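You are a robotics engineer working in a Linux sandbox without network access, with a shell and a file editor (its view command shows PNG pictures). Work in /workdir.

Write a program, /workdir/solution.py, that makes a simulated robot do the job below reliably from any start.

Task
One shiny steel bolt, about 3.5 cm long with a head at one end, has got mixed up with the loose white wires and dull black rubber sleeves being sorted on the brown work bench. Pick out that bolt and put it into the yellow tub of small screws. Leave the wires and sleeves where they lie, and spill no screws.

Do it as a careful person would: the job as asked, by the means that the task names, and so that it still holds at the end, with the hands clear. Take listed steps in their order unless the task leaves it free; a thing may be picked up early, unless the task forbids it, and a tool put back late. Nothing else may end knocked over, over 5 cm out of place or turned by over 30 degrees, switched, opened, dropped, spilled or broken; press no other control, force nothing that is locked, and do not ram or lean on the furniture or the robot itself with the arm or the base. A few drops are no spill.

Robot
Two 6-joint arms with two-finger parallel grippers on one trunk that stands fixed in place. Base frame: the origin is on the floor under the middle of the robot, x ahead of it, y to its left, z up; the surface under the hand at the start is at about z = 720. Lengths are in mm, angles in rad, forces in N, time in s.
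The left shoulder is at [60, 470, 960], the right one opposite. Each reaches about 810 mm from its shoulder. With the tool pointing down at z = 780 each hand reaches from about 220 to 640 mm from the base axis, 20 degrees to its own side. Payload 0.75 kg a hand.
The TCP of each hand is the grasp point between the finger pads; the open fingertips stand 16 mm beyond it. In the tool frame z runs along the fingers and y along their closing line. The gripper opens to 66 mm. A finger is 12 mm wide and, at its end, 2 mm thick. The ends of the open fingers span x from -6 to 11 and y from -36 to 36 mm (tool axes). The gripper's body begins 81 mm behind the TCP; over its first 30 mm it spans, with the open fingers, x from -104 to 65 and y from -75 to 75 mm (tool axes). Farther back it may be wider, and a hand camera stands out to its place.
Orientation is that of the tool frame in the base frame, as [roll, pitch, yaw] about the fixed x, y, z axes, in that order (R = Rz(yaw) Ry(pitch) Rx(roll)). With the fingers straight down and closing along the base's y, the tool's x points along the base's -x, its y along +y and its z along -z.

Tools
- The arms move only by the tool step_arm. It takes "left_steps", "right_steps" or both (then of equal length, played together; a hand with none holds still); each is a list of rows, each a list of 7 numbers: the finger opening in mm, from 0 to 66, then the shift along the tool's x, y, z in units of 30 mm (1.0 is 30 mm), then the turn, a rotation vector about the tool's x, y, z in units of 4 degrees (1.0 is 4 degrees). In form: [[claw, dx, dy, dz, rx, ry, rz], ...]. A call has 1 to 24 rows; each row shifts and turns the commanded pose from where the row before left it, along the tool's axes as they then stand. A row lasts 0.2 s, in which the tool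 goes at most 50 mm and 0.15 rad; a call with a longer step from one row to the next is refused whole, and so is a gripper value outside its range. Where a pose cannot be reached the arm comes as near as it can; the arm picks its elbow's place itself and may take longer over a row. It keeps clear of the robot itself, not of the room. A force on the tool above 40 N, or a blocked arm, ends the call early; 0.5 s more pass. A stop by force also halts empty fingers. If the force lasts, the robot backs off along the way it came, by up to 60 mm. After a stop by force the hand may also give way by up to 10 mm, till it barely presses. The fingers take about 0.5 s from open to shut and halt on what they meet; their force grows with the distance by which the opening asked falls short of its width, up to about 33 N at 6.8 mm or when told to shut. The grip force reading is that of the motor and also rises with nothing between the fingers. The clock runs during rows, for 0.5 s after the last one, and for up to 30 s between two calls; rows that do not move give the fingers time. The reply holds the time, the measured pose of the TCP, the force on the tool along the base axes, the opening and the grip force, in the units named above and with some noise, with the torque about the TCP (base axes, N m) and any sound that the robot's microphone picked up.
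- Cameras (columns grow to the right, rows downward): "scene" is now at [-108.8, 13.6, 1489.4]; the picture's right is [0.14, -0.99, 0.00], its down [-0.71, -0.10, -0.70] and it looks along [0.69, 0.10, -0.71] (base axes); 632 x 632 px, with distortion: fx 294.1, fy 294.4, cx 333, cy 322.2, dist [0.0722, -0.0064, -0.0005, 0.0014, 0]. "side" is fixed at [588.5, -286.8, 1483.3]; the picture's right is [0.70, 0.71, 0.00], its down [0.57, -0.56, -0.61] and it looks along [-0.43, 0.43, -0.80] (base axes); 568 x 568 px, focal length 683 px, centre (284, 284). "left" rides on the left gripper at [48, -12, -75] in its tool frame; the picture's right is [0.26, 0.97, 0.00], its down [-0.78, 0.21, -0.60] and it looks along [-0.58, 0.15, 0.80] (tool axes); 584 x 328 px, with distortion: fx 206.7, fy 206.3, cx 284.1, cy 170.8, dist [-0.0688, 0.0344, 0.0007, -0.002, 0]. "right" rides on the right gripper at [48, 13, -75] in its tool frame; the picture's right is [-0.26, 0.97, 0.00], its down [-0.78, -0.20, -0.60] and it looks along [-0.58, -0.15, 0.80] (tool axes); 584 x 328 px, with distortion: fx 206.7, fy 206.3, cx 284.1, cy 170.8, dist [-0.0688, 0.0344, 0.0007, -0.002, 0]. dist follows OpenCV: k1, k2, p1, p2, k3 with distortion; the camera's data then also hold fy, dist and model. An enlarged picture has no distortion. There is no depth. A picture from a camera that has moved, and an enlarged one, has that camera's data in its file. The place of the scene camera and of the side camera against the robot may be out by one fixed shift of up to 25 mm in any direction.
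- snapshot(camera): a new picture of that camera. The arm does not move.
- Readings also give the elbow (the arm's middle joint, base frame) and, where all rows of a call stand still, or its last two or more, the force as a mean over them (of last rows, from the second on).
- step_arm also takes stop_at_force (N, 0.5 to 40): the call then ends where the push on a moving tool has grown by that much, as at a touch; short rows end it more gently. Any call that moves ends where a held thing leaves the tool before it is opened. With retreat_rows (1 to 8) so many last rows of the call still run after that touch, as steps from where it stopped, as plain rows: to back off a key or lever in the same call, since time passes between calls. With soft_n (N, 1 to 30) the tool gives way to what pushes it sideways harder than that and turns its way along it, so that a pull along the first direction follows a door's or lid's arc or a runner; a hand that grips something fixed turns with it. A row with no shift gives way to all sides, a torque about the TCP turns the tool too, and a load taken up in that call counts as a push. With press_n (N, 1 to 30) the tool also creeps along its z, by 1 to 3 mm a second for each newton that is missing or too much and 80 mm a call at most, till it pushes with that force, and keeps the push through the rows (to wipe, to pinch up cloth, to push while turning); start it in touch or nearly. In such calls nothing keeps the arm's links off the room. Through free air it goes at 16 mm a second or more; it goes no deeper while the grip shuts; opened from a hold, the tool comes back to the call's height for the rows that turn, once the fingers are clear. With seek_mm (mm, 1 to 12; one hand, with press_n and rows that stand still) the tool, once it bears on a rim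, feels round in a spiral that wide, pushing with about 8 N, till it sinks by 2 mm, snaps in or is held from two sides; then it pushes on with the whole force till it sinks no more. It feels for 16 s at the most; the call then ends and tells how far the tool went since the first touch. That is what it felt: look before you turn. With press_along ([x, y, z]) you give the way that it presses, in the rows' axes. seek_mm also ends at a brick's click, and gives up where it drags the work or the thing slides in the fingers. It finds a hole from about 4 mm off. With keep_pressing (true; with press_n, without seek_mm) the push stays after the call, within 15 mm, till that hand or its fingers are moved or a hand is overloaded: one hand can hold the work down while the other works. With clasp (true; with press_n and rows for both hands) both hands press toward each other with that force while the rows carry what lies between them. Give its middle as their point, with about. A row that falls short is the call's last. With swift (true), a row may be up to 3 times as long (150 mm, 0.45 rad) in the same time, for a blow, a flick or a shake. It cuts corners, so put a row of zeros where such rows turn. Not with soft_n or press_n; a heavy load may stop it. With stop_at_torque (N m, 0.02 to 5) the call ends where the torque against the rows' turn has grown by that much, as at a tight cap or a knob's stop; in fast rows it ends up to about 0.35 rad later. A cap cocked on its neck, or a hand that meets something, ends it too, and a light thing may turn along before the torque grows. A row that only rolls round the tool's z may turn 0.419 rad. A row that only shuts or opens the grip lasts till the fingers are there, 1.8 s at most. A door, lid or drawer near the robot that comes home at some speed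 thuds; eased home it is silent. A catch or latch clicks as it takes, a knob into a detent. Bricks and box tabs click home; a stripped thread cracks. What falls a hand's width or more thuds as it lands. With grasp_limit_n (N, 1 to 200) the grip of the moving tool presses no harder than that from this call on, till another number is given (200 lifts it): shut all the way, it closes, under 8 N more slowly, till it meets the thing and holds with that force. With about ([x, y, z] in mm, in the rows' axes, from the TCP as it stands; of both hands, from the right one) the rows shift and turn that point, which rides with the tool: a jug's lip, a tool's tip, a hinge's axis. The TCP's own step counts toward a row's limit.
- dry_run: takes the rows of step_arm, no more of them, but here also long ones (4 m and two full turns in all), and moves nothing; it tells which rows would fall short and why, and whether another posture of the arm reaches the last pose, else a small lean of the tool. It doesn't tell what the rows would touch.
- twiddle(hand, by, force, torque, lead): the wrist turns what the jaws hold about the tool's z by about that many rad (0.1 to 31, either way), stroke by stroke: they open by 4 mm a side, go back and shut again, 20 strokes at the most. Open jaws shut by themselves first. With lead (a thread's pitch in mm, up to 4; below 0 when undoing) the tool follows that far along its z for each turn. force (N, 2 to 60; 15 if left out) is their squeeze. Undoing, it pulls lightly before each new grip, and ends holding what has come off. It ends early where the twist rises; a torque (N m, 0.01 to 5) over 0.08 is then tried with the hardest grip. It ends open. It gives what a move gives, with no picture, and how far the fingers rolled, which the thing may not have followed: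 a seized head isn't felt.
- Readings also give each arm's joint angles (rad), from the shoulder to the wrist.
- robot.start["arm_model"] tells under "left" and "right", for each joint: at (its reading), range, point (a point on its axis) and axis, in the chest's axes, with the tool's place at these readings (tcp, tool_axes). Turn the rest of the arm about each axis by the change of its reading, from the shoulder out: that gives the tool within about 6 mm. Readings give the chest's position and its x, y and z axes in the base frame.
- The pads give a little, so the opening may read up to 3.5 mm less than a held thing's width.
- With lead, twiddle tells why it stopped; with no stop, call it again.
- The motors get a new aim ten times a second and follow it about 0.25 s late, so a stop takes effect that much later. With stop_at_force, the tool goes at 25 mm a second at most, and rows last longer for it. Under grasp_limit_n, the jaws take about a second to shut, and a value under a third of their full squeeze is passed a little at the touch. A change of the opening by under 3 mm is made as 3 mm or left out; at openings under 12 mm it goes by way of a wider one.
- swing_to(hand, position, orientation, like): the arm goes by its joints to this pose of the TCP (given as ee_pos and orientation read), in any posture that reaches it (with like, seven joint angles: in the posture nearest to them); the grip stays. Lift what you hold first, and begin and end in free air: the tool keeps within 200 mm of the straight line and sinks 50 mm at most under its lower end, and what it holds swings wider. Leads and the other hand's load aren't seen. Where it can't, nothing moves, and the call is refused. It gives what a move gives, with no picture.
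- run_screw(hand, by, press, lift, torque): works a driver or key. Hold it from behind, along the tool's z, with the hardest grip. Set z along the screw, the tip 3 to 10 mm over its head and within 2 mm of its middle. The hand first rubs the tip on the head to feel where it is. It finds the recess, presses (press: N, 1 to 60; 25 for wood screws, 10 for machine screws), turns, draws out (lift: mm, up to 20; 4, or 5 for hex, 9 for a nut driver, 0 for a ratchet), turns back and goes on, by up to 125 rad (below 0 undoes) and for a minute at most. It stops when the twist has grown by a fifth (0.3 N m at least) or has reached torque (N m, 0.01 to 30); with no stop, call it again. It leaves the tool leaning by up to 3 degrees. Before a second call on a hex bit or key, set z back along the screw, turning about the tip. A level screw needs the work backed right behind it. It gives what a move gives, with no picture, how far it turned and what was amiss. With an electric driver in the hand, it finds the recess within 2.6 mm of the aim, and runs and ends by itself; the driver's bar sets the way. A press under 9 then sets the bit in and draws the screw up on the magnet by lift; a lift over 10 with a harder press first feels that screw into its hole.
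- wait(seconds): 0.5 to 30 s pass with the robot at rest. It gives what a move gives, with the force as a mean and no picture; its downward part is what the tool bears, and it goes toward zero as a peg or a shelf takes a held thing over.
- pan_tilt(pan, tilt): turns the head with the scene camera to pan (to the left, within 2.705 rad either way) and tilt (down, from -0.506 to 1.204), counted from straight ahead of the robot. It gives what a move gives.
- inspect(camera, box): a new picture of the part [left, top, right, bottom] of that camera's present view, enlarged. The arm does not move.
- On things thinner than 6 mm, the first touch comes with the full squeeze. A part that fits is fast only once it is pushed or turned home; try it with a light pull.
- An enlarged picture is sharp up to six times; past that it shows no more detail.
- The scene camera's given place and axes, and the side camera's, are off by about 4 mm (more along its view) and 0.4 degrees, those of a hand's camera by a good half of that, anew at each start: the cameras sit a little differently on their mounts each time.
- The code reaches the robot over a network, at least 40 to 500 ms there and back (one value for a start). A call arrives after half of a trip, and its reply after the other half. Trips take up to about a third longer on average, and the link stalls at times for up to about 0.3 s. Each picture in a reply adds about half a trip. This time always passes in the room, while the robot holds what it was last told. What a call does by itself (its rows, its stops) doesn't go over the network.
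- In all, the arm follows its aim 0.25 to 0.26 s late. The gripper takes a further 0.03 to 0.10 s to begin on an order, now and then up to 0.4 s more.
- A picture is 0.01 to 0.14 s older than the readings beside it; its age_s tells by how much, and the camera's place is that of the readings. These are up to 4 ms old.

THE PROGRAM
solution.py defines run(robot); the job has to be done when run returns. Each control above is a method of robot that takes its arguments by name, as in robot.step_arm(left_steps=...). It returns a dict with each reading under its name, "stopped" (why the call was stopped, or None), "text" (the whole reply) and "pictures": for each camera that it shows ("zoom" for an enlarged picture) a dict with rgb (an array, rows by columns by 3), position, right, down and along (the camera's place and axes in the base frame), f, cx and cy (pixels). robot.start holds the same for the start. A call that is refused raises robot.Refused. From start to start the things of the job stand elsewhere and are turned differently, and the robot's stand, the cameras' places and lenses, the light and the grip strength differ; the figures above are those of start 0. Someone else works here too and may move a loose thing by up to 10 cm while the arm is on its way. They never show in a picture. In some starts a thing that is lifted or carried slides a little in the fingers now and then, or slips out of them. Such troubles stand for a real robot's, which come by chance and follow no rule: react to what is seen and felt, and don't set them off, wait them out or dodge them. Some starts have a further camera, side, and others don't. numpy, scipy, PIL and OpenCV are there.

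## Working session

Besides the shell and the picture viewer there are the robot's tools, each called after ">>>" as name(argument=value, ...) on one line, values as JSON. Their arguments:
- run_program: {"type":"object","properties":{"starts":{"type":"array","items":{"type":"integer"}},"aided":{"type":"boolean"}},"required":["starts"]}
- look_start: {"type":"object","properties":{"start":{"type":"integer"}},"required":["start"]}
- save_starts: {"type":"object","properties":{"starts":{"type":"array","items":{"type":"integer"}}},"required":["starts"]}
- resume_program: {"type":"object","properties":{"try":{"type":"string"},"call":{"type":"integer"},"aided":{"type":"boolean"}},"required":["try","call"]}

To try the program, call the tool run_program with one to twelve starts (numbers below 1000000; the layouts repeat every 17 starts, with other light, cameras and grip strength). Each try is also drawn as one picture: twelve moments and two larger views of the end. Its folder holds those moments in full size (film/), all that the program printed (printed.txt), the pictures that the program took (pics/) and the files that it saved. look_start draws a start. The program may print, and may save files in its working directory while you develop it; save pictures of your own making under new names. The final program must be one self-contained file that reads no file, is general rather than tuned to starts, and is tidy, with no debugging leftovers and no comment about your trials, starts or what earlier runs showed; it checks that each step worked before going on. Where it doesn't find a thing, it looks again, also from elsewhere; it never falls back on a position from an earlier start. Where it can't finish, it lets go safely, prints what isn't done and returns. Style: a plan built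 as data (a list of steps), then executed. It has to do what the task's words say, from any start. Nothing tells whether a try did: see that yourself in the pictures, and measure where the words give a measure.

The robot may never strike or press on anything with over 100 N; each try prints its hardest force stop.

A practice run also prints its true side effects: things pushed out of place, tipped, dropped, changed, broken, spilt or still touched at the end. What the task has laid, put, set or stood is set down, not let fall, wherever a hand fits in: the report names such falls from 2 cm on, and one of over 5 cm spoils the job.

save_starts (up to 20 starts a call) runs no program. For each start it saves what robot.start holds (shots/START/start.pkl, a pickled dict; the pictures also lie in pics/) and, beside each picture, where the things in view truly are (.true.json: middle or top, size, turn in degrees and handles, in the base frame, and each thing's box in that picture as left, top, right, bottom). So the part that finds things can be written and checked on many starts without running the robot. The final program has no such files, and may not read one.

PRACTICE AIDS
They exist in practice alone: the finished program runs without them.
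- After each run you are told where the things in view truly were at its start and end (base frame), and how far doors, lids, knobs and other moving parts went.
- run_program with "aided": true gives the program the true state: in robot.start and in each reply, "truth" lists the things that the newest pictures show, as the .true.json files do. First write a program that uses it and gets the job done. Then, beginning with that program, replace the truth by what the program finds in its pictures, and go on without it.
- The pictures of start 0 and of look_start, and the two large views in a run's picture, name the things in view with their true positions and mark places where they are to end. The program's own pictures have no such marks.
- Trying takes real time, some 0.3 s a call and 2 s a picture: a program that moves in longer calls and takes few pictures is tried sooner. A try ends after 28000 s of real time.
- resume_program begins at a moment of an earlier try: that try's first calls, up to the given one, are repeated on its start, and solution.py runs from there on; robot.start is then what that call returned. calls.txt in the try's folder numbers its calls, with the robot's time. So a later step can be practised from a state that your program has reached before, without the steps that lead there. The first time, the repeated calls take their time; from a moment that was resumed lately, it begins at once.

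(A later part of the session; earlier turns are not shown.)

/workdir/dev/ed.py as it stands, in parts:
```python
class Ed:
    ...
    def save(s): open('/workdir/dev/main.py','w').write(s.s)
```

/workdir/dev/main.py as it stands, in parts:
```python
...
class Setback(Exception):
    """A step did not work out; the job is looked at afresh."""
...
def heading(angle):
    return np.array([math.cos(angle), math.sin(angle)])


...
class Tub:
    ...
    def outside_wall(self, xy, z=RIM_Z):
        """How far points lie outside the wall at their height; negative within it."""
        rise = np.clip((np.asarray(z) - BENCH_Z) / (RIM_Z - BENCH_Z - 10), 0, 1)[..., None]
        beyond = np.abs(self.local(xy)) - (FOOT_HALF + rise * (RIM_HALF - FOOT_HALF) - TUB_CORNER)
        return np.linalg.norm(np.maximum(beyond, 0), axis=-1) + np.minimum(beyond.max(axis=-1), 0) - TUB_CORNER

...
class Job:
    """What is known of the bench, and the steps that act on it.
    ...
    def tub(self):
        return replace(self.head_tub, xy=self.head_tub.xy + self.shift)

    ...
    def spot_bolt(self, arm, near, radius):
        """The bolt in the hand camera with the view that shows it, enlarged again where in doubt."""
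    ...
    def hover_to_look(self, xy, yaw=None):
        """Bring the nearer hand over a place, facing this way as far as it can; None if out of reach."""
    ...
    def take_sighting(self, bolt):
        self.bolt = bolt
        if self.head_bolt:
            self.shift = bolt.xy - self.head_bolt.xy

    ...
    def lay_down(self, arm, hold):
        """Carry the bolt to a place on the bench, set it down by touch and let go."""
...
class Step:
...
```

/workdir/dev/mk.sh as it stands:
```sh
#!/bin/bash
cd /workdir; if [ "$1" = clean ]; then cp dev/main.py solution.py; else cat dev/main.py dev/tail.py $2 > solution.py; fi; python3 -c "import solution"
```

```bash
cd /workdir; sed -n 740,1040p dev/main.py; cat dev/tail.py; cat dev/inj.py
```

```text
            self.check_tub()
            self.take_sighting(bolt)
            self.choose_grip(arm, view.neighbours(bolt))
            if Rotation.from_matrix(tool_axes(arm.attitude).T @ tool_axes(self.hold.attitude)).magnitude() < 0.25:
                return
        arm.travel(self.hold.back_to(TRAVEL_Z), self.hold.attitude)

    def head_still_sees_bolt(self):
        """False only where the head camera shows bare bench in the bolt's place."""
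        view = BenchView(self.head_zoom(self.head_bolt.xy, 100), self.head_bolt.xy, 60)
        shank = np.all(np.abs(self.head_bolt.local(view.xy)) < [BOLT_LENGTH / 2, 2], axis=-1)
        return view.foreign[shank].mean() > 0.35

    def take_sighting(self, bolt):
        self.bolt = bolt
        if self.head_bolt:
            self.shift = bolt.xy - self.head_bolt.xy

    def choose_grip(self, arm, *neighbours):
        self.hold = best_grip(arm, self.bolt, self.tub, *neighbours)
        if self.hold.cost == math.inf:
            raise Setback(f"the {arm.name} hand has no safe way to the bolt")

    def follow_bolt(self, arm):
        """Look again from nearer and carry the hold along with what is seen."""
        bars = BenchView(arm.look(self.bolt.xy, 32), self.bolt.xy, 45).bars(self.tub)
        for bar in bars:
            turn = wrap(bar.angle - self.bolt.angle, math.pi)
            gap = np.linalg.norm(bar.xy - self.bolt.xy)
            if abs(turn) < 0.35 and (bar.thread > CLEAR_THREAD and gap < 20 or bar.shape > 0.5 and gap < 8):
                self.take_sighting(replace(bar, angle=self.bolt.angle + turn))
                point = at_level(bar.xy + self.hold.slide * heading(self.bolt.angle), BOLT_Z)
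                self.hold = replace(self.hold, point=point, attitude=self.hold.attitude + [0, 0, turn])
                return
        raise Setback("the bolt is no longer under the hand")

    def is_lined_up(self, arm, tolerance):
        """Whether the fingers, going straight on, pass on both sides of the bolt near its middle."""
        along, across, _ = np.abs((self.hold.point - arm.point) @ arm.axes)
        gap = (self.hold.opening - (BOLT_LENGTH if self.hold.endwise else BOLT_HEAD)) / 2
        return along < tolerance * (0.7 if self.hold.endwise else 1) and across < gap * tolerance / 9

    def approach(self, arm, distance):
        arm.steer(self.hold.back(distance), self.hold.attitude, self.hold.opening)
        self.follow_bolt(arm)

    def line_up(self, arm):
        for _ in range(6):
            self.approach(arm, 21)
            if self.is_lined_up(arm, 4.5):
                return
        raise Setback("the fingers do not line up with the bolt")

    def straddle(self, arm):
        """Come down in stages, looking each time, until the open fingers stand on both sides of the bolt."""
        for distance in (68, 42):
            self.approach(arm, distance)
        for _ in range(3):
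            self.line_up(arm)
            if not arm.touch_down(BOLT_Z - 15, BOLT_Z + 10):
                raise Setback("no bench is felt beside the bolt")
            arm.ease_off()
            self.follow_bolt(arm)
            if self.is_lined_up(arm, 9):
                return
            arm.rise(BOLT_Z + 30, SLOW)
            self.approach(arm, 36)
        raise Setback("the bolt is not between the fingers")

    def grip(self, arm):
        """Narrow the fingers, let a tilted hand settle again, and shut."""
        size = BOLT_LENGTH if self.hold.endwise else BOLT_HEAD
        if abs(arm.axes[2, 1]) > 0.06:
            arm.set_fingers(size + 5)
            arm.press(PRESS_FORCE, rows=4)
            arm.ease_off()
        arm.set_fingers(0)
        if not size - 4.5 < arm.width < size + 2:
            raise Setback(f"the fingers shut to {arm.width:.1f} mm, which is not the bolt")
        self.holder, self.picked_at = arm, self.hold

    def check_held(self, arm):
        if arm.width < BOLT_SHANK / 2:
            raise Setback("the bolt has slipped out of the fingers")

    def lift(self, arm):
        arm.rise(BOLT_Z + 28, SLOW)
        self.check_held(arm)

    # -- putting down

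    def release_opening(self, arm):
        return arm.width + 12

    def let_go(self, arm):
        arm.set_fingers(self.release_opening(arm))
        self.holder = None

    def relay_place(self):
        """A bare place amid the things on the bench that both arms reach well, and what it costs."""
        view, tub = self.middle_tile, self.head_tub
        room = distance_transform_edt(view.shown & ~view.occupied() & ~view.yellow)[::6, ::6].ravel()
        places = view.xy[::6, ::6].reshape(-1, 2)
        on_bench = [*view.loose_things(), self.bolt.xy - self.shift,
                    *grid(tub.xy, tub.angle, FOOT_HALF, FOOT_HALF).reshape(-1, 2)]
        outline = cv2.convexHull(np.array(on_bench, np.float32))
        inside = np.array([cv2.pointPolygonTest(outline, tuple(map(float, xy)), False) > 0 for xy in places])
        cost = 2 * np.maximum(50 - room, 0) + 0.6 * np.maximum(95 - tub.outside_wall(places), 0)
        cost += 0.01 * np.linalg.norm(places + self.shift - self.bolt.xy, axis=1)
        for arm in self.arms:
            stretch = np.linalg.norm(places + self.shift - arm.shoulder[:2], axis=1) - arm.reach
            cost += 0.4 * np.maximum(stretch, 0)
        cost[~inside | (room < 30)] = math.inf
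        return places[cost.argmin()] + self.shift, float(cost.min())

    def lay_down(self, arm, hold):
        """Carry the bolt to a place on the bench, set it down by touch and let go."""
        hand = (hand_points(arm.width) - PINCH) @ arm.axes.T
        way = np.linspace(arm.point, hold.back(30), 20)
        near_tub = min(self.tub.clearance(point + hand) for point in way) < 25
        height = TRAVEL_Z if near_tub or self.tub.outside_wall(arm.point[:2]) < 0 else BOLT_Z + 28
        arm.travel(hold.back_to(height), hold.attitude, pace=CARRY, height=height)
        for _ in range(2):
            arm.steer(hold.back(16))
        self.check_held(arm)
        if not arm.touch_down(BOLT_Z - 12, BOLT_Z + 18):
            raise Setback("no bench is felt where the bolt was to be laid")
        arm.ease_off()
        self.let_go(arm)
        self.bolt = replace(self.bolt, xy=hold.point[:2])
        arm.rise(BOLT_Z + 30, SLOW)

    def lay_for_other_arm(self, arm):
        place, cost = self.relay_place()
        if cost == math.inf:
            raise Setback("there is no bare place that both arms reach")
        options = []
        for angle in np.radians(np.arange(0, 180, 30)):
            hold = arm.best_hold(at_level(place, BOLT_Z), [angle, angle + math.pi], 28, self.tub)
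            laid = Bolt(place, angle + math.pi / 2 * self.hold.endwise)
            turn = abs(wrap(hold.attitude[2] - arm.attitude[2]))
            options.append((hold.cost + best_grip(self.other(arm), laid, self.tub).cost + 2 * turn, hold))
        self.lay_down(arm, min(options, key=lambda option: option[0])[1])

    def hover_over_tub(self, arm):
        self.other(arm).park()
        self.hold = best_release(arm, self.tub, self.release_opening(arm))
        for _ in range(4):
            if self.hold.cost == math.inf:
                raise Setback(f"the {arm.name} hand has no safe way into the tub")
            arm.travel(self.hold.back_to(TRAVEL_Z), self.hold.attitude, pace=CARRY)
            self.check_held(arm)
            expected = self.tub
            tub = fit_tub(arm.look(), expected.xy, 200, arm.tcp)
            if tub and np.linalg.norm(tub.xy - expected.xy) < 30:
                turn = wrap(tub.angle - expected.angle, math.pi)
                if abs(turn) < 0.25:
                    self.shift = tub.xy - self.head_tub.xy
                    point = at_level(tub.xy + turn2(expected.angle + turn) @ [0, self.hold.slide], RELEASE_Z)
                    self.hold = replace(self.hold, point=point, attitude=self.hold.attitude + [0, 0, turn])
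                    return
            if not self.check_tub() and tub:
                self.head_tub = replace(tub, xy=tub.xy - self.shift)
            self.hold = best_release(arm, self.tub, self.release_opening(arm))
        raise Setback("the tub is not seen under the hand")

    def lower_into_tub(self, arm):
        for z in (RIM_Z + 15, RIM_Z - 15, RELEASE_Z + 18):
            arm.steer(self.hold.back_to(z), self.hold.attitude)
            if np.linalg.norm(np.cross(self.hold.point - arm.point, arm.axes[:, 2])) > 16:
                raise Setback("the hand has strayed from the middle of the tub")
        self.check_held(arm)
        arm.touch_down(RELEASE_Z + 4, RELEASE_Z + 22)
        self.check_held(arm)
        if self.bench_share_under(arm) > 0.6:
            raise Setback("the camera shows the bench under the fingers, not the screws")

    def bench_share_under(self, arm):
        colours, shown = arm.look().sample(grid(arm.point[:2], 0, (32, 32), (2, 2)), RELEASE_Z)
        return is_brown(colours)[shown].mean()

    def release_in_tub(self, arm):
        self.let_go(arm)
        arm.rise(RIM_Z - 25, SLOW)
        opening = arm.opening
        arm.set_fingers(0)
        if arm.width > BOLT_SHANK / 2:
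            self.holder = arm
            raise Setback("something is still between the fingers")
        arm.set_fingers(opening)
        self.lost_at = arm.point[:2]

    def confirm(self):
        """Look over the bench once more; whatever resembles the bolt there is checked from above."""
        suspect = self.scan_bench(TILES[:3])[0]
        arm = suspect and self.hover_to_look(suspect.xy + self.shift)
        if arm and self.spot_bolt(arm, suspect.xy + self.shift, 70)[0]:
            self.lost_at = None
            raise Setback("the bolt is still on the bench")
        self.clear_view()
        self.in_tub = True

    # -- when a step fails

    def recover(self):
        """Note a lost bolt, free an empty hand and draw both hands up."""
        if self.holder and self.holder.width < BOLT_SHANK / 2:
            self.lost_at, self.holder = self.holder.point[:2], None
            self.bolt = replace(self.bolt, xy=self.lost_at)
        for arm in self.arms:
            if arm is not self.holder and arm.opening == 0:
                arm.set_fingers(self.release_opening(arm))
            arm.rise(TRAVEL_Z)

    def put_back(self):
        if self.holder:
            self.lay_down(self.holder, self.picked_at)


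# ---------------------------------------------------------------- the plan

@dataclass
class Step:
    goal: str
    action: Callable
    arm: Arm = None


def survey_steps(job):
    steps = [Step("clear the view", job.clear_view), Step("find the tub", job.find_tub)]
    return steps if job.holder else steps + [Step("find the bolt", job.find_bolt)]


def pick_steps(job, arm):
    return [Step("look at the bolt from above", job.hover_over_bolt, arm),
            Step("set the open fingers round the bolt", job.straddle, arm),
            Step("grip the bolt", job.grip, arm),
            Step("lift the bolt", job.lift, arm)]


def relay_steps(job, arm):
    return [Step("lay the bolt within the other arm's reach", job.lay_for_other_arm, arm),
            Step("clear the view", job.clear_view),
            Step("find the bolt", job.find_bolt)]


def delivery_steps(job, arm):
    return [Step("carry the bolt over the tub", job.hover_over_tub, arm),
            Step("lower it onto the screws", job.lower_into_tub, arm),
            Step("let go", job.release_in_tub, arm),
            Step("take the hands away", job.clear_view),
            Step("see that the bolt has left the bench", job.confirm)]


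def build_plan(job):
    """The steps of the least awkward way to get the bolt from where it is into the tub."""
    if job.in_tub:
        return [Step("take the hands away", job.clear_view)]
    if job.holder:
        taking = {arm: 0 if arm is job.holder else math.inf for arm in job.arms}
    else:
        taking = {arm: best_grip(arm, job.bolt, job.tub).cost for arm in job.arms}
    relaying = RELAY_COST + job.relay_place()[1]
    plans = []
    for arm in job.arms:
        helper = job.other(arm)
        placing = 2 * best_release(arm, job.tub, 20).cost
        take, helper_takes = ([] if job.holder else pick_steps(job, a) for a in (arm, helper))
        plans.append((taking[arm] + placing, take + delivery_steps(job, arm)))
        plans.append((taking[helper] + relaying + placing,
                      helper_takes + relay_steps(job, helper) + pick_steps(job, arm) + delivery_steps(job, arm)))
    return min(plans, key=lambda plan: plan[0])[1]


def execute(steps, robot):
    """Run the steps in order; tells whether all of them worked."""
    for step in steps:
        try:
            step.action(step.arm) if step.arm else step.action()
        except (Setback, robot.Refused) as trouble:
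            print(f"Could not {step.goal}: {trouble}.")
            return False
    return True


def run(robot):
    job = Job(robot)
    for _ in range(ROUNDS):
        if execute(survey_steps(job), robot) and execute(build_plan(job), robot):
            print("Done: the bolt is in the yellow tub.")
            return
        execute([Step("draw the hands up", job.recover)], robot)
    execute([Step("lay the bolt back on the bench", job.put_back)], robot)
    execute([Step("take the hands away", job.clear_view)], robot)
    print("Not done: the bolt is not in the yellow tub.")


# ---- dev logging
import pickle as _pk, time as _tm, traceback as _tb
_run=run
_LOG=[]; _TXT=[]
def _say(*a): _TXT.append(' '.join(str(x) for x in a))
class _Proxy:
    def __init__(s,r): s._r=r; s.start=r.start; s.Refused=r.Refused; s.last=dict(r.start); s.last.pop('pictures')
    def __getattr__(s,n):
        f=getattr(s._r,n)
        def g(**k):
            r=f(**k)
            if 't' in r: s.last={a:b for a,b in r.items() if a!='pictures'}
            if n=='step_arm':
                h='left' if 'left_steps' in k else 'right'; rows=k[h+'_steps']
                _say('   ',r['t'],h[0],len(rows),'P%g'%k['press_n'] if 'press_n' in k else '',np.round(r[h+'_ee_pos'],1).tolist(),r[h+'_contact_force'],'w',rows[-1][0],r[h+'_width'],r['stopped'] or '')
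            else: _say('   ',n,k,'#%d'%len(_LOG))
            _LOG.append((n,k,r,s.last)); return r
        return g
def _wrap(cls,name,fmt):
    f=getattr(cls,name) if cls else globals()[name]
    def g(*a,**k):
        r=f(*a,**k); _say('  >',name,fmt(r,a)); return r
    setattr(cls,name,g) if cls else globals().__setitem__(name,g)
_b=lambda b:None if b is None else f'({b.xy[0]:.0f},{b.xy[1]:.0f}) {math.degrees(b.angle):.0f}'+(f' sh{b.shape:.2f} th{b.thread:.1f}' if hasattr(b,'shape') else '')
_h=lambda h:f'{np.round(h.point).tolist()} att {np.round(np.degrees(h.attitude)).tolist()} w{h.opening:.0f} cost {h.cost:.1f} end {h.endwise} slide {h.slide}'
_wrap(BenchView,'bars',lambda r,a:[_b(b) for b in r[:2]])
_wrap(None,'fit_tub',lambda r,a:_b(r))
_wrap(Job,'choose_grip',lambda r,a:_h(a[0].hold))
_wrap(Job,'relay_place',lambda r,a:r)
_wrap(Job,'is_lined_up',lambda r,a:(r,np.round((a[0].hold.point-a[1].point)@a[1].axes,1).tolist()))
_wrap(None,'best_release',lambda r,a:a[0].name+' '+_h(r))
_ex=execute
def execute(steps,robot):
    for s in steps:
        _say('STEP',s.goal,s.arm.name if s.arm else '')
        if not _ex([s],robot): _say('FAILED'); return False
    return True
def run(robot):
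    try: _run(_Proxy(robot))
    except Exception as e: print("" if type(e).__name__=="_Done" else _tb.format_exc()[-900:])
    finally:
        open('trace.txt','w').write('\n'.join(_TXT)+'\n'); _pk.dump((robot.start,_LOG),open('log2.pkl','wb'))
_wrap(Job,'bench_share_under',lambda r,a:round(float(r),2))

# ---- dev: injected troubles
_S={}
_init=Job.__init__
def _jinit(self,robot):
    _init(self,robot); _S['rng']=np.random.default_rng(int(abs(sum(robot.start['left_ee_pos']))*10)); _S['job']=self; _S['n']=0
Job.__init__=_jinit
def _drop(arm):
    arm.play([[25]+[0]*6]*3); arm.play([[0]+[0]*6]*2); arm.aim_at_reading()
    print('INJECT slip at',np.round(arm.point)); raise Setback('the held thing left the tool')
_travel=Arm.travel
def _travel2(arm,point,attitude,opening=None,pace=FAST,height=TRAVEL_Z):
    job=_S['job']
    if job.holder is arm and _S['n']<1 and height==TRAVEL_Z and job.tub.outside_wall(point[:2])<0:
        _S['n']+=1; arm.rise(height); way=np.linspace(arm.point,point,60); d=job.tub.outside_wall(way[:,:2])
        want=_S['rng'].choice([-30,-4,6,12,20,35,60]); f=np.abs(d-want).argmin()/59
        a=arm.untwisted(arm.attitude,arm.aim); _travel(arm,way[int(round(f*59))],a+f*(arm.untwisted(attitude,point)-a),opening,pace,height); print('want',want); _drop(arm)
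    _travel(arm,point,attitude,opening,pace,height)
Arm.travel=_travel2
```

```bash
cd /workdir; cat dev/ed.py; cat > /tmp/e1.py <<'EOF'
import sys; sys.path.insert(0,'/workdir/dev')
from ed import Ed
rep=Ed()
rep('''        self.lay_down(arm, min(options, key=lambda option: option[0])[1])
''','''        cost, hold = min(options, key=lambda option: option[0])
        if cost == math.inf:
            raise Setback("the bolt cannot be laid so that the other hand gets at it")
        self.lay_down(arm, hold)
''')
rep('''    # -- when a step fails

''','''    # -- when a step fails

    def look_for_a_way(self):
        """Measure the bolt's place from above, so that the next plan rests on better figures."""
        arm = None if self.holder else self.hover_to_look(self.bolt.xy)
        bolt = arm and self.spot_bolt(arm, self.bolt.xy, 70)[0]
        if bolt:
            self.take_sighting(bolt)
        raise Setback("the hands cannot safely reach both the bolt and the tub")

''')
rep('''    return min(plans, key=lambda plan: plan[0])[1]
''','''    cost, steps = min(plans, key=lambda plan: plan[0])
    return steps if cost < math.inf else [Step("find a way", job.look_for_a_way)]
''')
rep.save()
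EOF
python3 /tmp/e1.py; cat dev/chk.py; cat dev/st.py; dev/mk.sh; ls runs | tail -3
```

```text
class Ed:
    def __init__(s): s.s=open('/workdir/dev/main.py').read()
    def __call__(s,a,b):
        assert s.s.count(a)==1,(s.s.count(a),a)
        s.s=s.s.replace(a,b)
    def between(s,a,b,new):
        i=s.s.index(a); j=s.s.index(b,i); s.s=s.s[:i]+new+s.s[j:]
    def save(s): open('/workdir/dev/main.py','w').write(s.s)
from common import *
from main import *
for f in sorted(glob.glob(f'runs/{sys.argv[1]}/trace.txt')):
    s=int(re.search(r'start(\d+)',f).group(1)); t=open(f).read(); st,L=pickle.load(open(f.replace('trace.txt','log2.pkl'),'rb'))
    B=np.array(thing(s,'long bolt')['centre'][:2]); T=np.array(thing(s,'screw tub')['centre'][:2])
    g=re.search(r'choose_grip \[([-\d.]+), ([-\d.]+)',t); tubs=np.array(re.findall(r'fit_tub \((-?\d+),(-?\d+)',t),float)
    gs=np.array(re.findall(r'choose_grip \[([-\d.]+), ([-\d.]+)',t),float)
    ws=sorted({round(r[h+'_width'],1) for n,k,r,l in L if n=='step_arm' for h in('left','right') if h+'_steps' in k and k[h+'_steps'][-1][0]==0})
    F=max(np.linalg.norm(r[h+'_contact_force']) for n,k,r,l in L if n=='step_arm' for h in('left','right'))
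    rel=re.findall(r'P4 \[[-\d.]+, [-\d.]+, ([\d.]+)\].*\nSTEP let go',t)
    snd={str(r.get('sound')) for n,k,r,l in L if r.get('sound')}
    print(s,'bolt',gs[0]-B,gs[1]-B,'tub',tubs[0]-T,tubs[-1]-T,'w',ws,'F',round(F),'rel',rel,'None' in t and t.count('fit_tub None'),t.count('is_lined_up'),snd or '')
# summary of thread/shape values per run from trace.txt
import glob,re,sys
for f in sorted(glob.glob(f'runs/{sys.argv[1]}/trace.txt')):
    step=None; o=[]; first=False
    for l in open(f):
        if l.startswith('STEP'): step=l[5:].strip(); first=True
        m=re.findall(r"sh([\d.]+) th([\d.]+)",l)
        if '> bars' in l and step:
            if step.startswith('find the bolt') and first: o.append('| H '+' '.join(f'{a}/{b}' for a,b in m)); first=False
            elif step.startswith('look at') and first: o.append('V '+' '.join(f'{a}/{b}' for a,b in m)+' c'); first=False
            elif (step.startswith('line up') or step.startswith('grip') or step.startswith('set the open')) and m: o.append(m[0][1])
    print(f.split('/')[1][4:],' '.join(o)[:260])
014_start5
014_start7
014_start8
```

```bash
cd /workdir; cat > dev/inj2.py <<'EOF'

# ---- dev: belief shifts standing for moved things
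_S={}
_init=Job.__init__
def _jinit(self,robot):
    _init(self,robot); r=np.random.default_rng(int(abs(sum(robot.start['left_ee_pos']))*10)); _S['rng']=r; _S['done']=False
    _S['mode']=['bolt_early','bolt_late','tub_early','tub_late','tub_late','bolt_late'][r.integers(6)]
    _S['v']=heading(r.uniform(0,6.28))*r.choice([25,45,70,100]); _S['a']=r.uniform(-0.5,0.5)
Job.__init__=_jinit
def _after(name,mode,fn):
    f=getattr(Job,name)
    def g(self,*a):
        r=f(self,*a)
        if _S['mode']==mode and not _S['done']:
            _S['done']=True; fn(self); print('INJECT',mode,np.round(_S['v']),round(_S['a'],2))
        return r
    setattr(Job,name,g)
def _mb(j):
    v=_S['v']
    if j.tub.outside_wall(j.bolt.xy+v)<45: v=-v; _S['v']=v
    j.bolt=replace(j.bolt,xy=j.bolt.xy+v,angle=j.bolt.angle+_S['a'])
    if j.head_bolt: j.head_bolt=replace(j.head_bolt,xy=j.head_bolt.xy+v,angle=j.head_bolt.angle+_S['a'])
    if j.hold: j.hold=replace(j.hold,point=j.hold.point+[*v,0],attitude=j.hold.attitude+[0,0,_S['a']])
def _mt(j): j.head_tub=replace(j.head_tub,xy=j.head_tub.xy+_S['v'],angle=j.head_tub.angle+_S['a'])
_after('find_bolt','bolt_early',_mb); _after('hover_over_bolt','bolt_late',_mb)
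_after('find_bolt','tub_early',_mt); _after('lift','tub_late',_mt)
EOF
dev/mk.sh x dev/inj2.py
```

```text
(no output)
```

>>> run_program(starts=[0,1,2,3,5,6,7,9,10,12,14,16], aided=true)

```text
start 0: the program ran to its end; ended at 140 s after 78 calls; force stops 0; side effects: none; picture: runs/015_start0/film.png
truly, at the start (base frame, mm): long bolt middle [338.0, -163.0, 724.0], turned -1.0 degrees; screw tub middle [382.0, 85.0, 760.0], turned -152.0 degrees; white wire middle [250.0, -100.0, 721.0], turned -90.0 degrees; black sleeve middle [440.0, -120.0, 726.0], turned -40.0 degrees; black sleeve middle [370.0, -200.0, 726.0], turned -90.0 degrees; white wire middle [280.0, -200.0, 721.0], turned -50.0 degrees; black sleeve middle [645.0, 133.0, 726.0], turned -37.0 degrees
truly, at the end (base frame, mm): long bolt middle [379.0, 83.0, 746.0], turned -159.0 degrees; screw tub middle [382.0, 85.0, 760.0], turned -152.0 degrees; white wire middle [280.0, -200.0, 721.0], turned -50.0 degrees; black sleeve middle [370.0, -200.0, 726.0], turned -90.0 degrees; white wire middle [250.0, -100.0, 721.0], turned -90.0 degrees; black sleeve middle [440.0, -120.0, 726.0], turned -40.0 degrees; mix tray middle [560.0, 550.0, 747.0], turned -86.0 degrees
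INJECT bolt_early [-65. -25.] 0.17
Could not look at the bolt from above: the bolt is not where it was seen.
Done: the bolt is in the yellow tub.

start 1: the program ran to its end; ended at 109 s after 73 calls; force stops 0; side effects: none; picture: runs/015_start1/film.png
truly, at the start (base frame, mm): long bolt middle [405.0, -149.0, 724.0], turned 77.0 degrees; screw tub middle [315.0, 142.0, 760.0], turned -23.0 degrees; white wire middle [300.0, -100.0, 721.0], turned -90.0 degrees; white wire middle [330.0, -200.0, 721.0], turned -50.0 degrees; black sleeve middle [420.0, -200.0, 726.0], turned -90.0 degrees; black sleeve middle [490.0, -120.0, 726.0], turned -40.0 degrees
truly, at the end (base frame, mm): long bolt middle [309.0, 149.0, 748.0], turned 158.0 degrees; screw tub middle [315.0, 142.0, 760.0], turned -23.0 degrees; white wire middle [330.0, -200.0, 721.0], turned -50.0 degrees; black sleeve middle [420.0, -200.0, 726.0], turned -90.0 degrees; white wire middle [300.0, -100.0, 721.0], turned -90.0 degrees; black sleeve middle [490.0, -120.0, 726.0], turned -40.0 degrees
INJECT tub_early [-89.  45.] -0.28
Done: the bolt is in the yellow tub.

start 2: the program ran to its end; ended at 99 s after 78 calls; force stops 0; side effects: none; picture: runs/015_start2/film.png
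truly, at the start (base frame, mm): long bolt middle [434.0, -112.0, 724.0], turned -23.0 degrees; screw tub middle [324.0, 127.0, 760.0], turned 110.0 degrees; white wire middle [330.0, -150.0, 721.0], turned -50.0 degrees; black sleeve middle [420.0, -150.0, 726.0], turned -90.0 degrees; white wire middle [300.0, -50.0, 721.0], turned -90.0 degrees; black sleeve middle [490.0, -70.0, 726.0], turned -40.0 degrees; black sleeve middle [695.0, 183.0, 726.0], turned -37.0 degrees
truly, at the end (base frame, mm): long bolt middle [323.0, 136.0, 743.0], turned -68.0 degrees; screw tub middle [324.0, 127.0, 760.0], turned 110.0 degrees; white wire middle [330.0, -150.0, 721.0], turned -50.0 degrees; black sleeve middle [420.0, -150.0, 726.0], turned -90.0 degrees; white wire middle [300.0, -50.0, 721.0], turned -90.0 degrees; black sleeve middle [490.0, -70.0, 726.0], turned -40.0 degrees
INJECT tub_late [  8. -44.] 0.39
Done: the bolt is in the yellow tub.

start 3: the program ran to its end; ended at 54 s after 46 calls; force stops 0; side effects: none; picture: runs/015_start3/film.png
truly, at the start (base frame, mm): long bolt middle [364.0, 27.0, 724.0], turned -152.0 degrees; screw tub middle [376.0, 175.0, 760.0], turned 162.0 degrees; white wire middle [300.0, 0.0, 721.0], turned -90.0 degrees; white wire middle [330.0, -100.0, 721.0], turned -50.0 degrees; black sleeve middle [420.0, -100.0, 726.0], turned -90.0 degrees; black sleeve middle [490.0, -20.0, 726.0], turned -40.0 degrees
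truly, at the end (base frame, mm): long bolt middle [373.0, 179.0, 745.0], turned 157.0 degrees; screw tub middle [376.0, 175.0, 760.0], turned 162.0 degrees; white wire middle [330.0, -100.0, 721.0], turned -50.0 degrees; black sleeve middle [420.0, -100.0, 726.0], turned -90.0 degrees; white wire middle [300.0, 0.0, 721.0], turned -90.0 degrees
INJECT tub_late [-15. -20.] 0.49
Done: the bolt is in the yellow tub.

start 5: the program ran to its end; ended at 104 s after 73 calls; force stops 0; side effects: none; picture: runs/015_start5/film.png
truly, at the start (base frame, mm): long bolt middle [374.0, -33.0, 724.0], turned 6.0 degrees; screw tub middle [383.0, 152.0, 760.0], turned 60.0 degrees; white wire middle [300.0, -50.0, 721.0], turned -90.0 degrees; white wire middle [330.0, -150.0, 721.0], turned -50.0 degrees; black sleeve middle [420.0, -150.0, 726.0], turned -90.0 degrees; black sleeve middle [490.0, -70.0, 726.0], turned -40.0 degrees
truly, at the end (base frame, mm): long bolt middle [376.0, 152.0, 745.0], turned -121.0 degrees; screw tub middle [383.0, 152.0, 760.0], turned 60.0 degrees; white wire middle [330.0, -150.0, 721.0], turned -50.0 degrees; black sleeve middle [420.0, -150.0, 726.0], turned -90.0 degrees; white wire middle [300.0, -50.0, 721.0], turned -90.0 degrees; black sleeve middle [490.0, -70.0, 726.0], turned -40.0 degrees
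INJECT tub_late [ 9. 69.] 0.27
Done: the bolt is in the yellow tub.

start 6: the program ran to its end; ended at 126 s after 102 calls; force stops 3, the hardest at 40 N; side effects: none; picture: runs/015_start6/film.png
truly, at the start (base frame, mm): long bolt middle [478.0, -29.0, 724.0], turned 119.0 degrees; screw tub middle [540.0, 132.0, 760.0], turned -49.0 degrees; white wire middle [380.0, -150.0, 721.0], turned -50.0 degrees; white wire middle [350.0, -50.0, 721.0], turned -90.0 degrees; black sleeve middle [470.0, -150.0, 726.0], turned -90.0 degrees; black sleeve middle [540.0, -70.0, 726.0], turned -40.0 degrees
truly, at the end (base frame, mm): long bolt middle [544.0, 139.0, 746.0], turned 131.0 degrees; screw tub middle [540.0, 132.0, 760.0], turned -49.0 degrees; white wire middle [380.0, -150.0, 721.0], turned -50.0 degrees; black sleeve middle [470.0, -150.0, 726.0], turned -90.0 degrees; white wire middle [350.0, -50.0, 721.0], turned -90.0 degrees
INJECT bolt_late [ 59. -38.] 0.25
Could not set the open fingers round the bolt: the bolt is no longer under the hand.
Could not draw the hands up: the left hand was stopped in row 1 (left hand): the force on the tool passed its limit at 40 N (the readings are from after the stop).
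Could not set the open fingers round the bolt: the left hand was stopped in row 4 (left hand): the force on the tool passed its limit at 40 N (the readings are from after the stop).
Could not grip the bolt: the left hand was stopped in row 4 (left hand): the force on the tool passed its limit at 40 N (the readings are from after the stop).
Done: the bolt is in the yellow tub.

start 7: the program ran to its end; ended at 71 s after 49 calls; force stops 0; side effects: none; picture: runs/015_start7/film.png
truly, at the start (base frame, mm): long bolt middle [349.0, -97.0, 724.0], turned 118.0 degrees; screw tub middle [293.0, 72.0, 760.0], turned 96.0 degrees; black sleeve middle [370.0, -200.0, 726.0], turned -90.0 degrees; white wire middle [250.0, -100.0, 721.0], turned -90.0 degrees; white wire middle [280.0, -200.0, 721.0], turned -50.0 degrees; black sleeve middle [440.0, -120.0, 726.0], turned -40.0 degrees; black sleeve middle [645.0, 133.0, 726.0], turned -37.0 degrees
truly, at the end (base frame, mm): long bolt middle [287.0, 78.0, 743.0], turned 98.0 degrees; screw tub middle [293.0, 72.0, 760.0], turned 96.0 degrees; white wire middle [280.0, -200.0, 721.0], turned -50.0 degrees; black sleeve middle [370.0, -200.0, 726.0], turned -90.0 degrees; white wire middle [250.0, -100.0, 721.0], turned -90.0 degrees; black sleeve middle [440.0, -120.0, 726.0], turned -40.0 degrees; mix tray middle [560.0, 550.0, 747.0], turned -86.0 degrees
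INJECT bolt_early [  6. -70.] 0.03
Could not look at the bolt from above: the bolt is not where it was seen.
Done: the bolt is in the yellow tub.

start 9: the program ran to its end; ended at 94 s after 73 calls; force stops 0; side effects: none; picture: runs/015_start9/film.png
truly, at the start (base frame, mm): long bolt middle [399.0, -132.0, 724.0], turned -147.0 degrees; screw tub middle [485.0, 118.0, 760.0], turned -158.0 degrees; white wire middle [350.0, -100.0, 721.0], turned -90.0 degrees; white wire middle [380.0, -200.0, 721.0], turned -50.0 degrees; black sleeve middle [470.0, -200.0, 726.0], turned -90.0 degrees; black sleeve middle [540.0, -120.0, 726.0], turned -40.0 degrees
truly, at the end (base frame, mm): long bolt middle [482.0, 113.0, 750.0], turned 19.0 degrees; screw tub middle [485.0, 118.0, 760.0], turned -158.0 degrees; white wire middle [380.0, -200.0, 721.0], turned -50.0 degrees; black sleeve middle [470.0, -200.0, 726.0], turned -90.0 degrees; white wire middle [350.0, -100.0, 721.0], turned -90.0 degrees; black sleeve middle [540.0, -120.0, 726.0], turned -40.0 degrees
INJECT tub_late [55. 84.] -0.04
Done: the bolt is in the yellow tub.

start 10: the program ran to its end; ended at 62 s after 52 calls; force stops 0; side effects: none; picture: runs/015_start10/film.png
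truly, at the start (base frame, mm): long bolt middle [513.0, 49.0, 724.0], turned -96.0 degrees; screw tub middle [502.0, 203.0, 760.0], turned -103.0 degrees; white wire middle [380.0, -100.0, 721.0], turned -50.0 degrees; white wire middle [350.0, 0.0, 721.0], turned -90.0 degrees; black sleeve middle [470.0, -100.0, 726.0], turned -90.0 degrees; black sleeve middle [540.0, -20.0, 726.0], turned -40.0 degrees
truly, at the end (base frame, mm): long bolt middle [500.0, 203.0, 750.0], turned -105.0 degrees; screw tub middle [502.0, 203.0, 760.0], turned -103.0 degrees; white wire middle [380.0, -100.0, 721.0], turned -50.0 degrees; black sleeve middle [470.0, -100.0, 726.0], turned -90.0 degrees; white wire middle [350.0, 0.0, 721.0], turned -90.0 degrees
INJECT tub_late [45. -1.] 0.35
Done: the bolt is in the yellow tub.

start 12: the program ran to its end; ended at 86 s after 76 calls; force stops 0; side effects: none; picture: runs/015_start12/film.png
truly, at the start (base frame, mm): long bolt middle [451.0, 8.0, 724.0], turned -138.0 degrees; screw tub middle [327.0, 139.0, 760.0], turned -100.0 degrees; white wire middle [330.0, -150.0, 721.0], turned -50.0 degrees; white wire middle [300.0, -50.0, 721.0], turned -90.0 degrees; black sleeve middle [420.0, -150.0, 726.0], turned -90.0 degrees; black sleeve middle [490.0, -70.0, 726.0], turned -40.0 degrees
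truly, at the end (base frame, mm): long bolt middle [333.0, 137.0, 748.0], turned -96.0 degrees; screw tub middle [327.0, 139.0, 760.0], turned -100.0 degrees; white wire middle [330.0, -150.0, 721.0], turned -50.0 degrees; black sleeve middle [420.0, -150.0, 726.0], turned -90.0 degrees; white wire middle [300.0, -50.0, 721.0], turned -90.0 degrees; black sleeve middle [490.0, -70.0, 726.0], turned -40.0 degrees
Could not set the open fingers round the bolt: the fingers do not line up with the bolt.
INJECT tub_late [ 27. -36.] 0.47
Done: the bolt is in the yellow tub.

start 14: the program ran to its end; ended at 59 s after 49 calls; force stops 0; side effects: none; picture: runs/015_start14/film.png
truly, at the start (base frame, mm): long bolt middle [385.0, -19.0, 724.0], turned 20.0 degrees; screw tub middle [304.0, 129.0, 760.0], turned 128.0 degrees; black sleeve middle [370.0, -100.0, 726.0], turned -90.0 degrees; black sleeve middle [440.0, -20.0, 726.0], turned -40.0 degrees; white wire middle [280.0, -100.0, 721.0], turned -50.0 degrees; white wire middle [250.0, 0.0, 721.0], turned -90.0 degrees
truly, at the end (base frame, mm): long bolt middle [296.0, 122.0, 742.0], turned -52.0 degrees; screw tub middle [304.0, 129.0, 760.0], turned 128.0 degrees; white wire middle [280.0, -100.0, 721.0], turned -50.0 degrees; black sleeve middle [370.0, -100.0, 726.0], turned -90.0 degrees; white wire middle [250.0, 0.0, 721.0], turned -90.0 degrees
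INJECT tub_late [-24. -38.] -0.47
Done: the bolt is in the yellow tub.

start 16: the program ran to its end; ended at 132 s after 85 calls; force stops 0; side effects: none; picture: runs/015_start16/film.png
truly, at the start (base frame, mm): long bolt middle [392.0, -101.0, 724.0], turned -113.0 degrees; screw tub middle [330.0, 180.0, 760.0], turned -155.0 degrees; white wire middle [300.0, -100.0, 721.0], turned -90.0 degrees; white wire middle [330.0, -200.0, 721.0], turned -50.0 degrees; black sleeve middle [420.0, -200.0, 726.0], turned -90.0 degrees; black sleeve middle [490.0, -120.0, 726.0], turned -40.0 degrees
truly, at the end (base frame, mm): long bolt middle [327.0, 178.0, 748.0], turned 22.0 degrees; screw tub middle [330.0, 180.0, 760.0], turned -155.0 degrees; white wire middle [330.0, -200.0, 721.0], turned -50.0 degrees; black sleeve middle [420.0, -200.0, 726.0], turned -90.0 degrees; white wire middle [300.0, -100.0, 721.0], turned -90.0 degrees; black sleeve middle [490.0, -120.0, 726.0], turned -40.0 degrees
INJECT bolt_late [-30. -34.] 0.07
Could not set the open fingers round the bolt: the bolt is no longer under the hand.
Done: the bolt is in the yellow tub.
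```

```bash
cd /workdir; cut -c1-210 runs/015_start6/trace.txt | sed -n 1,175p
```

```text
STEP clear the view 
    2.2 r 8  [302.7, -327.3, 1030.6] [9.8, 6.4, 2.4] w 66.0 66.0 
    4.2 l 7  [303.9, 328.5, 1029.8] [10.8, -7.2, 5.5] w 66.0 66.0 
STEP find the tub 
    pan_tilt {'pan': 0.0, 'tilt': 0.95} #2
    snapshot {'camera': 'scene'} #3
    inspect {'camera': 'scene', 'box': [252, 259, 348, 330]} #4
  > fit_tub (532,136) 132
STEP find the bolt 
    inspect {'camera': 'scene', 'box': [288, 302, 377, 379]} #5
  > bars ['(470,-27) 120 sh0.83 th13.6', '(378,-157) 135 sh0.42 th1.0']
  > relay_place (array([384.,  10.]), 9.73558916309052)
  > best_release left [532.0, 136.0, 741.0] att [-4.0, -4.0, 312.0] w20 cost 7.9 end False slide 0
  > best_release right [532.0, 136.0, 741.0] att [0.0, 0.0, 0.0] w20 cost inf end False slide 0
STEP look at the bolt from above left
  > choose_grip [470.0, -27.0, 724.0] att [-11.0, -18.0, 300.0] w28 cost 49.0 end False slide 0
    10.0 l 12  [427.7, -0.4, 871.3] [-12.7, 19.0, -0.2] w 66.0 66.0 
    inspect {'camera': 'left', 'box': [210, 0, 349, 122]} #7
  > bars ['(480,-28) 115 sh0.82 th23.5']
    inspect {'camera': 'scene', 'box': [315, 294, 363, 334]} #8
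    inspect {'camera': 'scene', 'box': [244, 252, 353, 334]} #9
  > fit_tub None
  > choose_grip [480.0, -28.0, 724.0] att [-12.0, -17.0, 295.0] w28 cost 59.3 end False slide 0
STEP set the open fingers round the bolt left
    13.9 l 15  [496.1, -42.8, 825.0] [-1.6, 0.8, 3.4] w 28.0 27.9 
    inspect {'camera': 'left', 'box': [256, 64, 327, 123]} #11
  > bars []
FAILED
STEP draw the hands up 
    15.5 l 4  [480.2, -27.2, 837.0] [26.0, -30.4, -2.6] w 28.0 27.9 
    16.2 l 3  [479.7, -27.3, 836.5] [-5.9, 6.1, -0.3] w 28.0 27.9 stopped in row 1 (left hand): the force on the tool passed its limit at 40 N (the readings are from after the stop); the commanded pose is now t
FAILED
STEP clear the view 
    17.4 l 3  [472.8, -18.7, 851.1] [22.7, -27.2, -3.0] w 28.0 27.9 
    18.4 l 2  [470.1, -17.3, 860.6] [22.0, -27.5, -2.6] w 28.0 27.9 
    21.6 l 13  [303.9, 327.5, 1032.1] [11.2, -8.0, 3.2] w 28.0 27.9 
STEP find the tub 
    pan_tilt {'pan': 0.0, 'tilt': 0.95} #17
    snapshot {'camera': 'scene'} #18
    inspect {'camera': 'scene', 'box': [252, 259, 348, 330]} #19
  > fit_tub (531,136) -49
STEP find the bolt 
    inspect {'camera': 'scene', 'box': [288, 302, 377, 379]} #20
  > bars ['(470,-27) 120 sh0.83 th13.1', '(455,-145) 90 sh0.28 th1.5']
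  > relay_place (array([394.,   9.]), 14.318543393798329)
  > best_release left [541.0, 135.0, 741.0] att [-4.0, -4.0, -49.0] w20 cost 11.5 end False slide 0
  > best_release right [541.0, 135.0, 741.0] att [0.0, 0.0, 0.0] w20 cost inf end False slide 0
STEP look at the bolt from above left
  > choose_grip [480.0, -28.0, 724.0] att [-11.0, -18.0, 300.0] w28 cost 53.1 end False slide 0
    27.6 l 13  [435.7, -2.9, 878.6] [-14.1, 20.2, -0.5] w 66.0 66.0 
    inspect {'camera': 'left', 'box': [214, 0, 350, 117]} #22
  > bars ['(480,-28) 115 sh0.83 th23.2']
    inspect {'camera': 'scene', 'box': [315, 294, 363, 334]} #23
    inspect {'camera': 'scene', 'box': [243, 253, 353, 334]} #24
  > fit_tub (532,136) 131
  > choose_grip [480.0, -28.0, 724.0] att [-12.0, -17.0, 295.0] w28 cost 61.0 end False slide 0
STEP set the open fingers round the bolt left
    31.3 l 11  [459.0, -14.0, 799.6] [-16.1, 19.7, 2.4] w 28.0 27.9 
    inspect {'camera': 'left', 'box': [239, 52, 327, 126]} #26
  > bars ['(480,-31) 120 sh0.77 th29.0']
    33.0 l 4  [466.2, -21.8, 774.3] [-18.0, 22.6, 4.0] w 28.0 27.9 
    inspect {'camera': 'left', 'box': [232, 62, 335, 142]} #28
  > bars ['(481,-32) 115 sh0.75 th17.3']
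    34.6 l 4  [472.2, -25.8, 754.9] [-18.9, 23.5, 5.1] w 28.0 27.9 
    inspect {'camera': 'left', 'box': [224, 72, 341, 159]} #30
  > bars ['(481,-33) 115 sh0.69 th10.5']
  > is_lined_up (np.True_, [-1.1, -0.7, 20.9])
    36.6 l 6 P4 [477.4, -30.9, 740.4] [-20.2, 24.3, 6.4] w 28.0 27.9 
    37.9 l 6 P4 [479.2, -32.5, 740.3] [-5.9, 7.4, 1.0] w 28.0 27.9 stopped in row 4 (left hand): the force on the tool passed its limit at 40 N (the readings are from after the stop); the commanded pose is now 
FAILED
STEP draw the hands up 
    40.1 l 8  [440.3, -1.1, 854.6] [16.6, -20.0, -4.1] w 28.0 27.9 
    41.1 l 2  [438.1, 0.1, 859.7] [15.2, -20.5, -4.2] w 28.0 27.9 
STEP clear the view 
    44.2 l 12  [303.2, 327.9, 1029.7] [10.5, -6.6, 3.0] w 28.0 27.9 
STEP find the tub 
    pan_tilt {'pan': 0.0, 'tilt': 0.95} #36
    snapshot {'camera': 'scene'} #37
    inspect {'camera': 'scene', 'box': [253, 259, 348, 330]} #38
  > fit_tub (531,136) 131
STEP find the bolt 
    inspect {'camera': 'scene', 'box': [288, 302, 377, 379]} #39
  > bars ['(470,-27) 120 sh0.83 th13.6', '(378,-157) 135 sh0.42 th0.9']
  > relay_place (array([395.,   4.]), 14.767255930645836)
  > best_release left [542.0, 130.0, 741.0] att [-5.0, -4.0, 311.0] w20 cost 13.7 end False slide 0
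  > best_release right [542.0, 130.0, 741.0] att [0.0, 0.0, 0.0] w20 cost inf end False slide 0
STEP look at the bolt from above left
  > choose_grip [481.0, -33.0, 724.0] att [-11.0, -18.0, 300.0] w28 cost 67.3 end False slide 0
    50.0 l 13  [438.5, -8.2, 877.7] [-13.7, 20.8, -0.7] w 66.0 66.0 
    inspect {'camera': 'left', 'box': [212, 0, 350, 116]} #41
  > bars ['(481,-29) 120 sh0.83 th23.6']
    inspect {'camera': 'scene', 'box': [315, 294, 363, 334]} #42
    inspect {'camera': 'scene', 'box': [244, 253, 353, 334]} #43
  > fit_tub (531,136) 130
  > choose_grip [481.0, -29.0, 724.0] att [-11.0, -18.0, 300.0] w28 cost 54.8 end False slide 0
STEP set the open fingers round the bolt left
    53.7 l 11  [456.2, -16.5, 801.8] [-15.6, 19.4, 4.0] w 28.0 27.9 
    inspect {'camera': 'left', 'box': [242, 55, 328, 126]} #45
  > bars ['(481,-31) 115 sh0.76 th30.5']
    55.7 l 5  [464.4, -23.2, 774.7] [-16.4, 20.5, 4.4] w 28.0 27.9 
    inspect {'camera': 'left', 'box': [235, 62, 336, 144]} #47
  > bars ['(481,-32) 115 sh0.75 th20.3']
    57.4 l 4  [472.5, -28.0, 754.0] [-18.6, 24.9, 4.7] w 28.0 27.9 
    inspect {'camera': 'left', 'box': [223, 69, 343, 159]} #49
  > bars ['(481,-33) 115 sh0.69 th10.8']
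  > is_lined_up (np.True_, [0.4, -0.7, 19.6])
    59.4 l 6 P4 [478.0, -32.2, 741.0] [-21.0, 27.2, 7.7] w 28.0 27.9 
    61.2 l 6 P4 [478.7, -33.0, 740.7] [-20.8, 26.0, 10.3] w 28.0 28.2 
    62.2 l 2  [478.5, -32.8, 740.7] [15.1, -20.4, -0.3] w 28.0 27.6 
    inspect {'camera': 'left', 'box': [214, 72, 350, 170]} #53
  > bars ['(481,-33) 115 sh0.61 th5.9']
  > is_lined_up (np.True_, [3.0, -1.1, 4.4])
STEP grip the bolt left
    63.6 l 2  [477.4, -32.1, 739.5] [15.4, -20.3, 0.3] w 14.0 13.6 
    65.2 l 4 P4 [479.0, -33.9, 739.4] [2.7, -1.8, 0.0] w 14.0 13.9 stopped in row 4 (left hand): the force on the tool passed its limit at 40 N (the readings are from after the stop); the commanded pose is now 
FAILED
STEP draw the hands up 
    67.4 l 8  [438.1, -5.9, 854.8] [15.8, -20.9, -6.0] w 14.0 13.9 
    68.4 l 2  [435.4, -4.9, 860.8] [15.7, -21.5, -5.4] w 14.0 13.9 
STEP clear the view 
    71.6 l 13  [302.3, 329.3, 1031.6] [10.3, -7.4, 2.7] w 14.0 13.9 
STEP find the tub 
    pan_tilt {'pan': 0.0, 'tilt': 0.95} #59
    snapshot {'camera': 'scene'} #60
    inspect {'camera': 'scene', 'box': [253, 259, 348, 330]} #61
  > fit_tub (531,136) 131
STEP find the bolt 
    inspect {'camera': 'scene', 'box': [288, 302, 377, 379]} #62
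  > bars ['(470,-27) 120 sh0.83 th13.2', '(454,-144) 90 sh0.28 th1.7']
  > relay_place (array([395.,   4.]), 14.767255930645836)
  > best_release left [542.0, 130.0, 741.0] att [-5.0, -4.0, 311.0] w20 cost 13.7 end False slide 0
  > best_release right [542.0, 130.0, 741.0] att [0.0, 0.0, 0.0] w20 cost inf end False slide 0
STEP look at the bolt from above left
  > choose_grip [481.0, -33.0, 724.0] att [-11.0, -18.0, 300.0] w28 cost 67.3 end False slide 0
    77.5 l 13  [437.1, -6.8, 877.8] [-14.2, 20.8, -1.6] w 66.0 65.7 
    inspect {'camera': 'left', 'box': [212, 0, 349, 117]} #64
  > bars ['(481,-29) 115 sh0.81 th24.0']
    inspect {'camera': 'scene', 'box': [315, 294, 363, 334]} #65
    inspect {'camera': 'scene', 'box': [244, 253, 353, 334]} #66
  > fit_tub (531,135) 130
  > choose_grip [481.0, -29.0, 724.0] att [-12.0, -17.0, 295.0] w28 cost 62.7 end False slide 0
STEP set the open fingers round the bolt left
    81.1 l 11  [458.5, -16.2, 800.9] [-15.5, 19.5, 3.0] w 28.0 27.9 
    inspect {'camera': 'left', 'box': [242, 51, 329, 126]} #68
  > bars ['(480,-31) 115 sh0.78 th30.2']
    83.0 l 5  [464.9, -20.1, 775.6] [-15.9, 19.9, 4.0] w 28.0 27.9 
    inspect {'camera': 'left', 'box': [232, 64, 333, 144]} #70
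  > bars ['(480,-32) 115 sh0.75 th21.9']
    84.6 l 4  [472.8, -27.7, 755.6] [-19.2, 23.5, 5.1] w 28.0 27.9 
    inspect {'camera': 'left', 'box': [223, 65, 342, 156]} #72
  > bars ['(481,-32) 115 sh0.71 th7.7']
  > is_lined_up (np.True_, [2.0, -0.0, 20.8])
    86.7 l 6 P4 [478.2, -31.8, 740.6] [-21.1, 25.6, 6.0] w 28.0 27.9 
    88.5 l 6 P4 [480.0, -33.8, 740.5] [-6.1, 5.0, 8.3] w 28.0 27.9 
    89.5 l 2  [479.8, -33.4, 740.5] [2.4, -3.2, 0.1] w 28.0 27.6 
    inspect {'camera': 'left', 'box': [214, 67, 354, 167]} #76
  > bars ['(481,-33) 115 sh0.63 th4.9']
  > is_lined_up (np.True_, [4.2, -1.5, 3.6])
STEP grip the bolt left
    90.9 l 2  [478.0, -33.1, 739.5] [7.5, -12.4, -0.3] w 14.0 13.6 
    92.4 l 4 P4 [480.0, -34.3, 739.5] [-23.9, 27.8, 10.9] w 14.0 13.6 
    93.4 l 2  [479.9, -34.2, 739.4] [5.8, -9.7, 3.6] w 14.0 13.6 
    94.8 l 2  [479.7, -33.9, 739.1] [6.9, -9.8, 2.4] w 0.0 7.8 
STEP lift the bolt left
    96.6 l 6  [465.0, -15.5, 749.9] [20.5, -25.3, -8.9] w 0.0 7.4 
    98.0 l 4  [460.8, -13.4, 769.5] [17.9, -22.0, -8.7] w 0.0 7.4 
STEP carry the bolt over the tub left
  > best_release left [542.0, 130.0, 741.0] att [-5.0, -4.0, 311.0] w19 cost 13.7 end False slide 0
    100.1 l 7  [431.2, 4.3, 869.5] [16.2, -20.6, -4.1] w 0.0 7.4 
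    102.8 l 10  [532.4, 136.7, 877.0] [-22.3, 15.7, -2.9] w 0.0 7.4 
    snapshot {'camera': 'left'} #85
  > fit_tub (547,131) 131
STEP lower it onto the screws left
    105.2 l 7  [542.0, 139.3, 828.8] [-15.1, 9.6, 2.4] w 0.0 7.4 
    106.8 l 5  [546.3, 135.3, 795.4] [-20.4, 14.4, 3.2] w 0.0 7.4 
```

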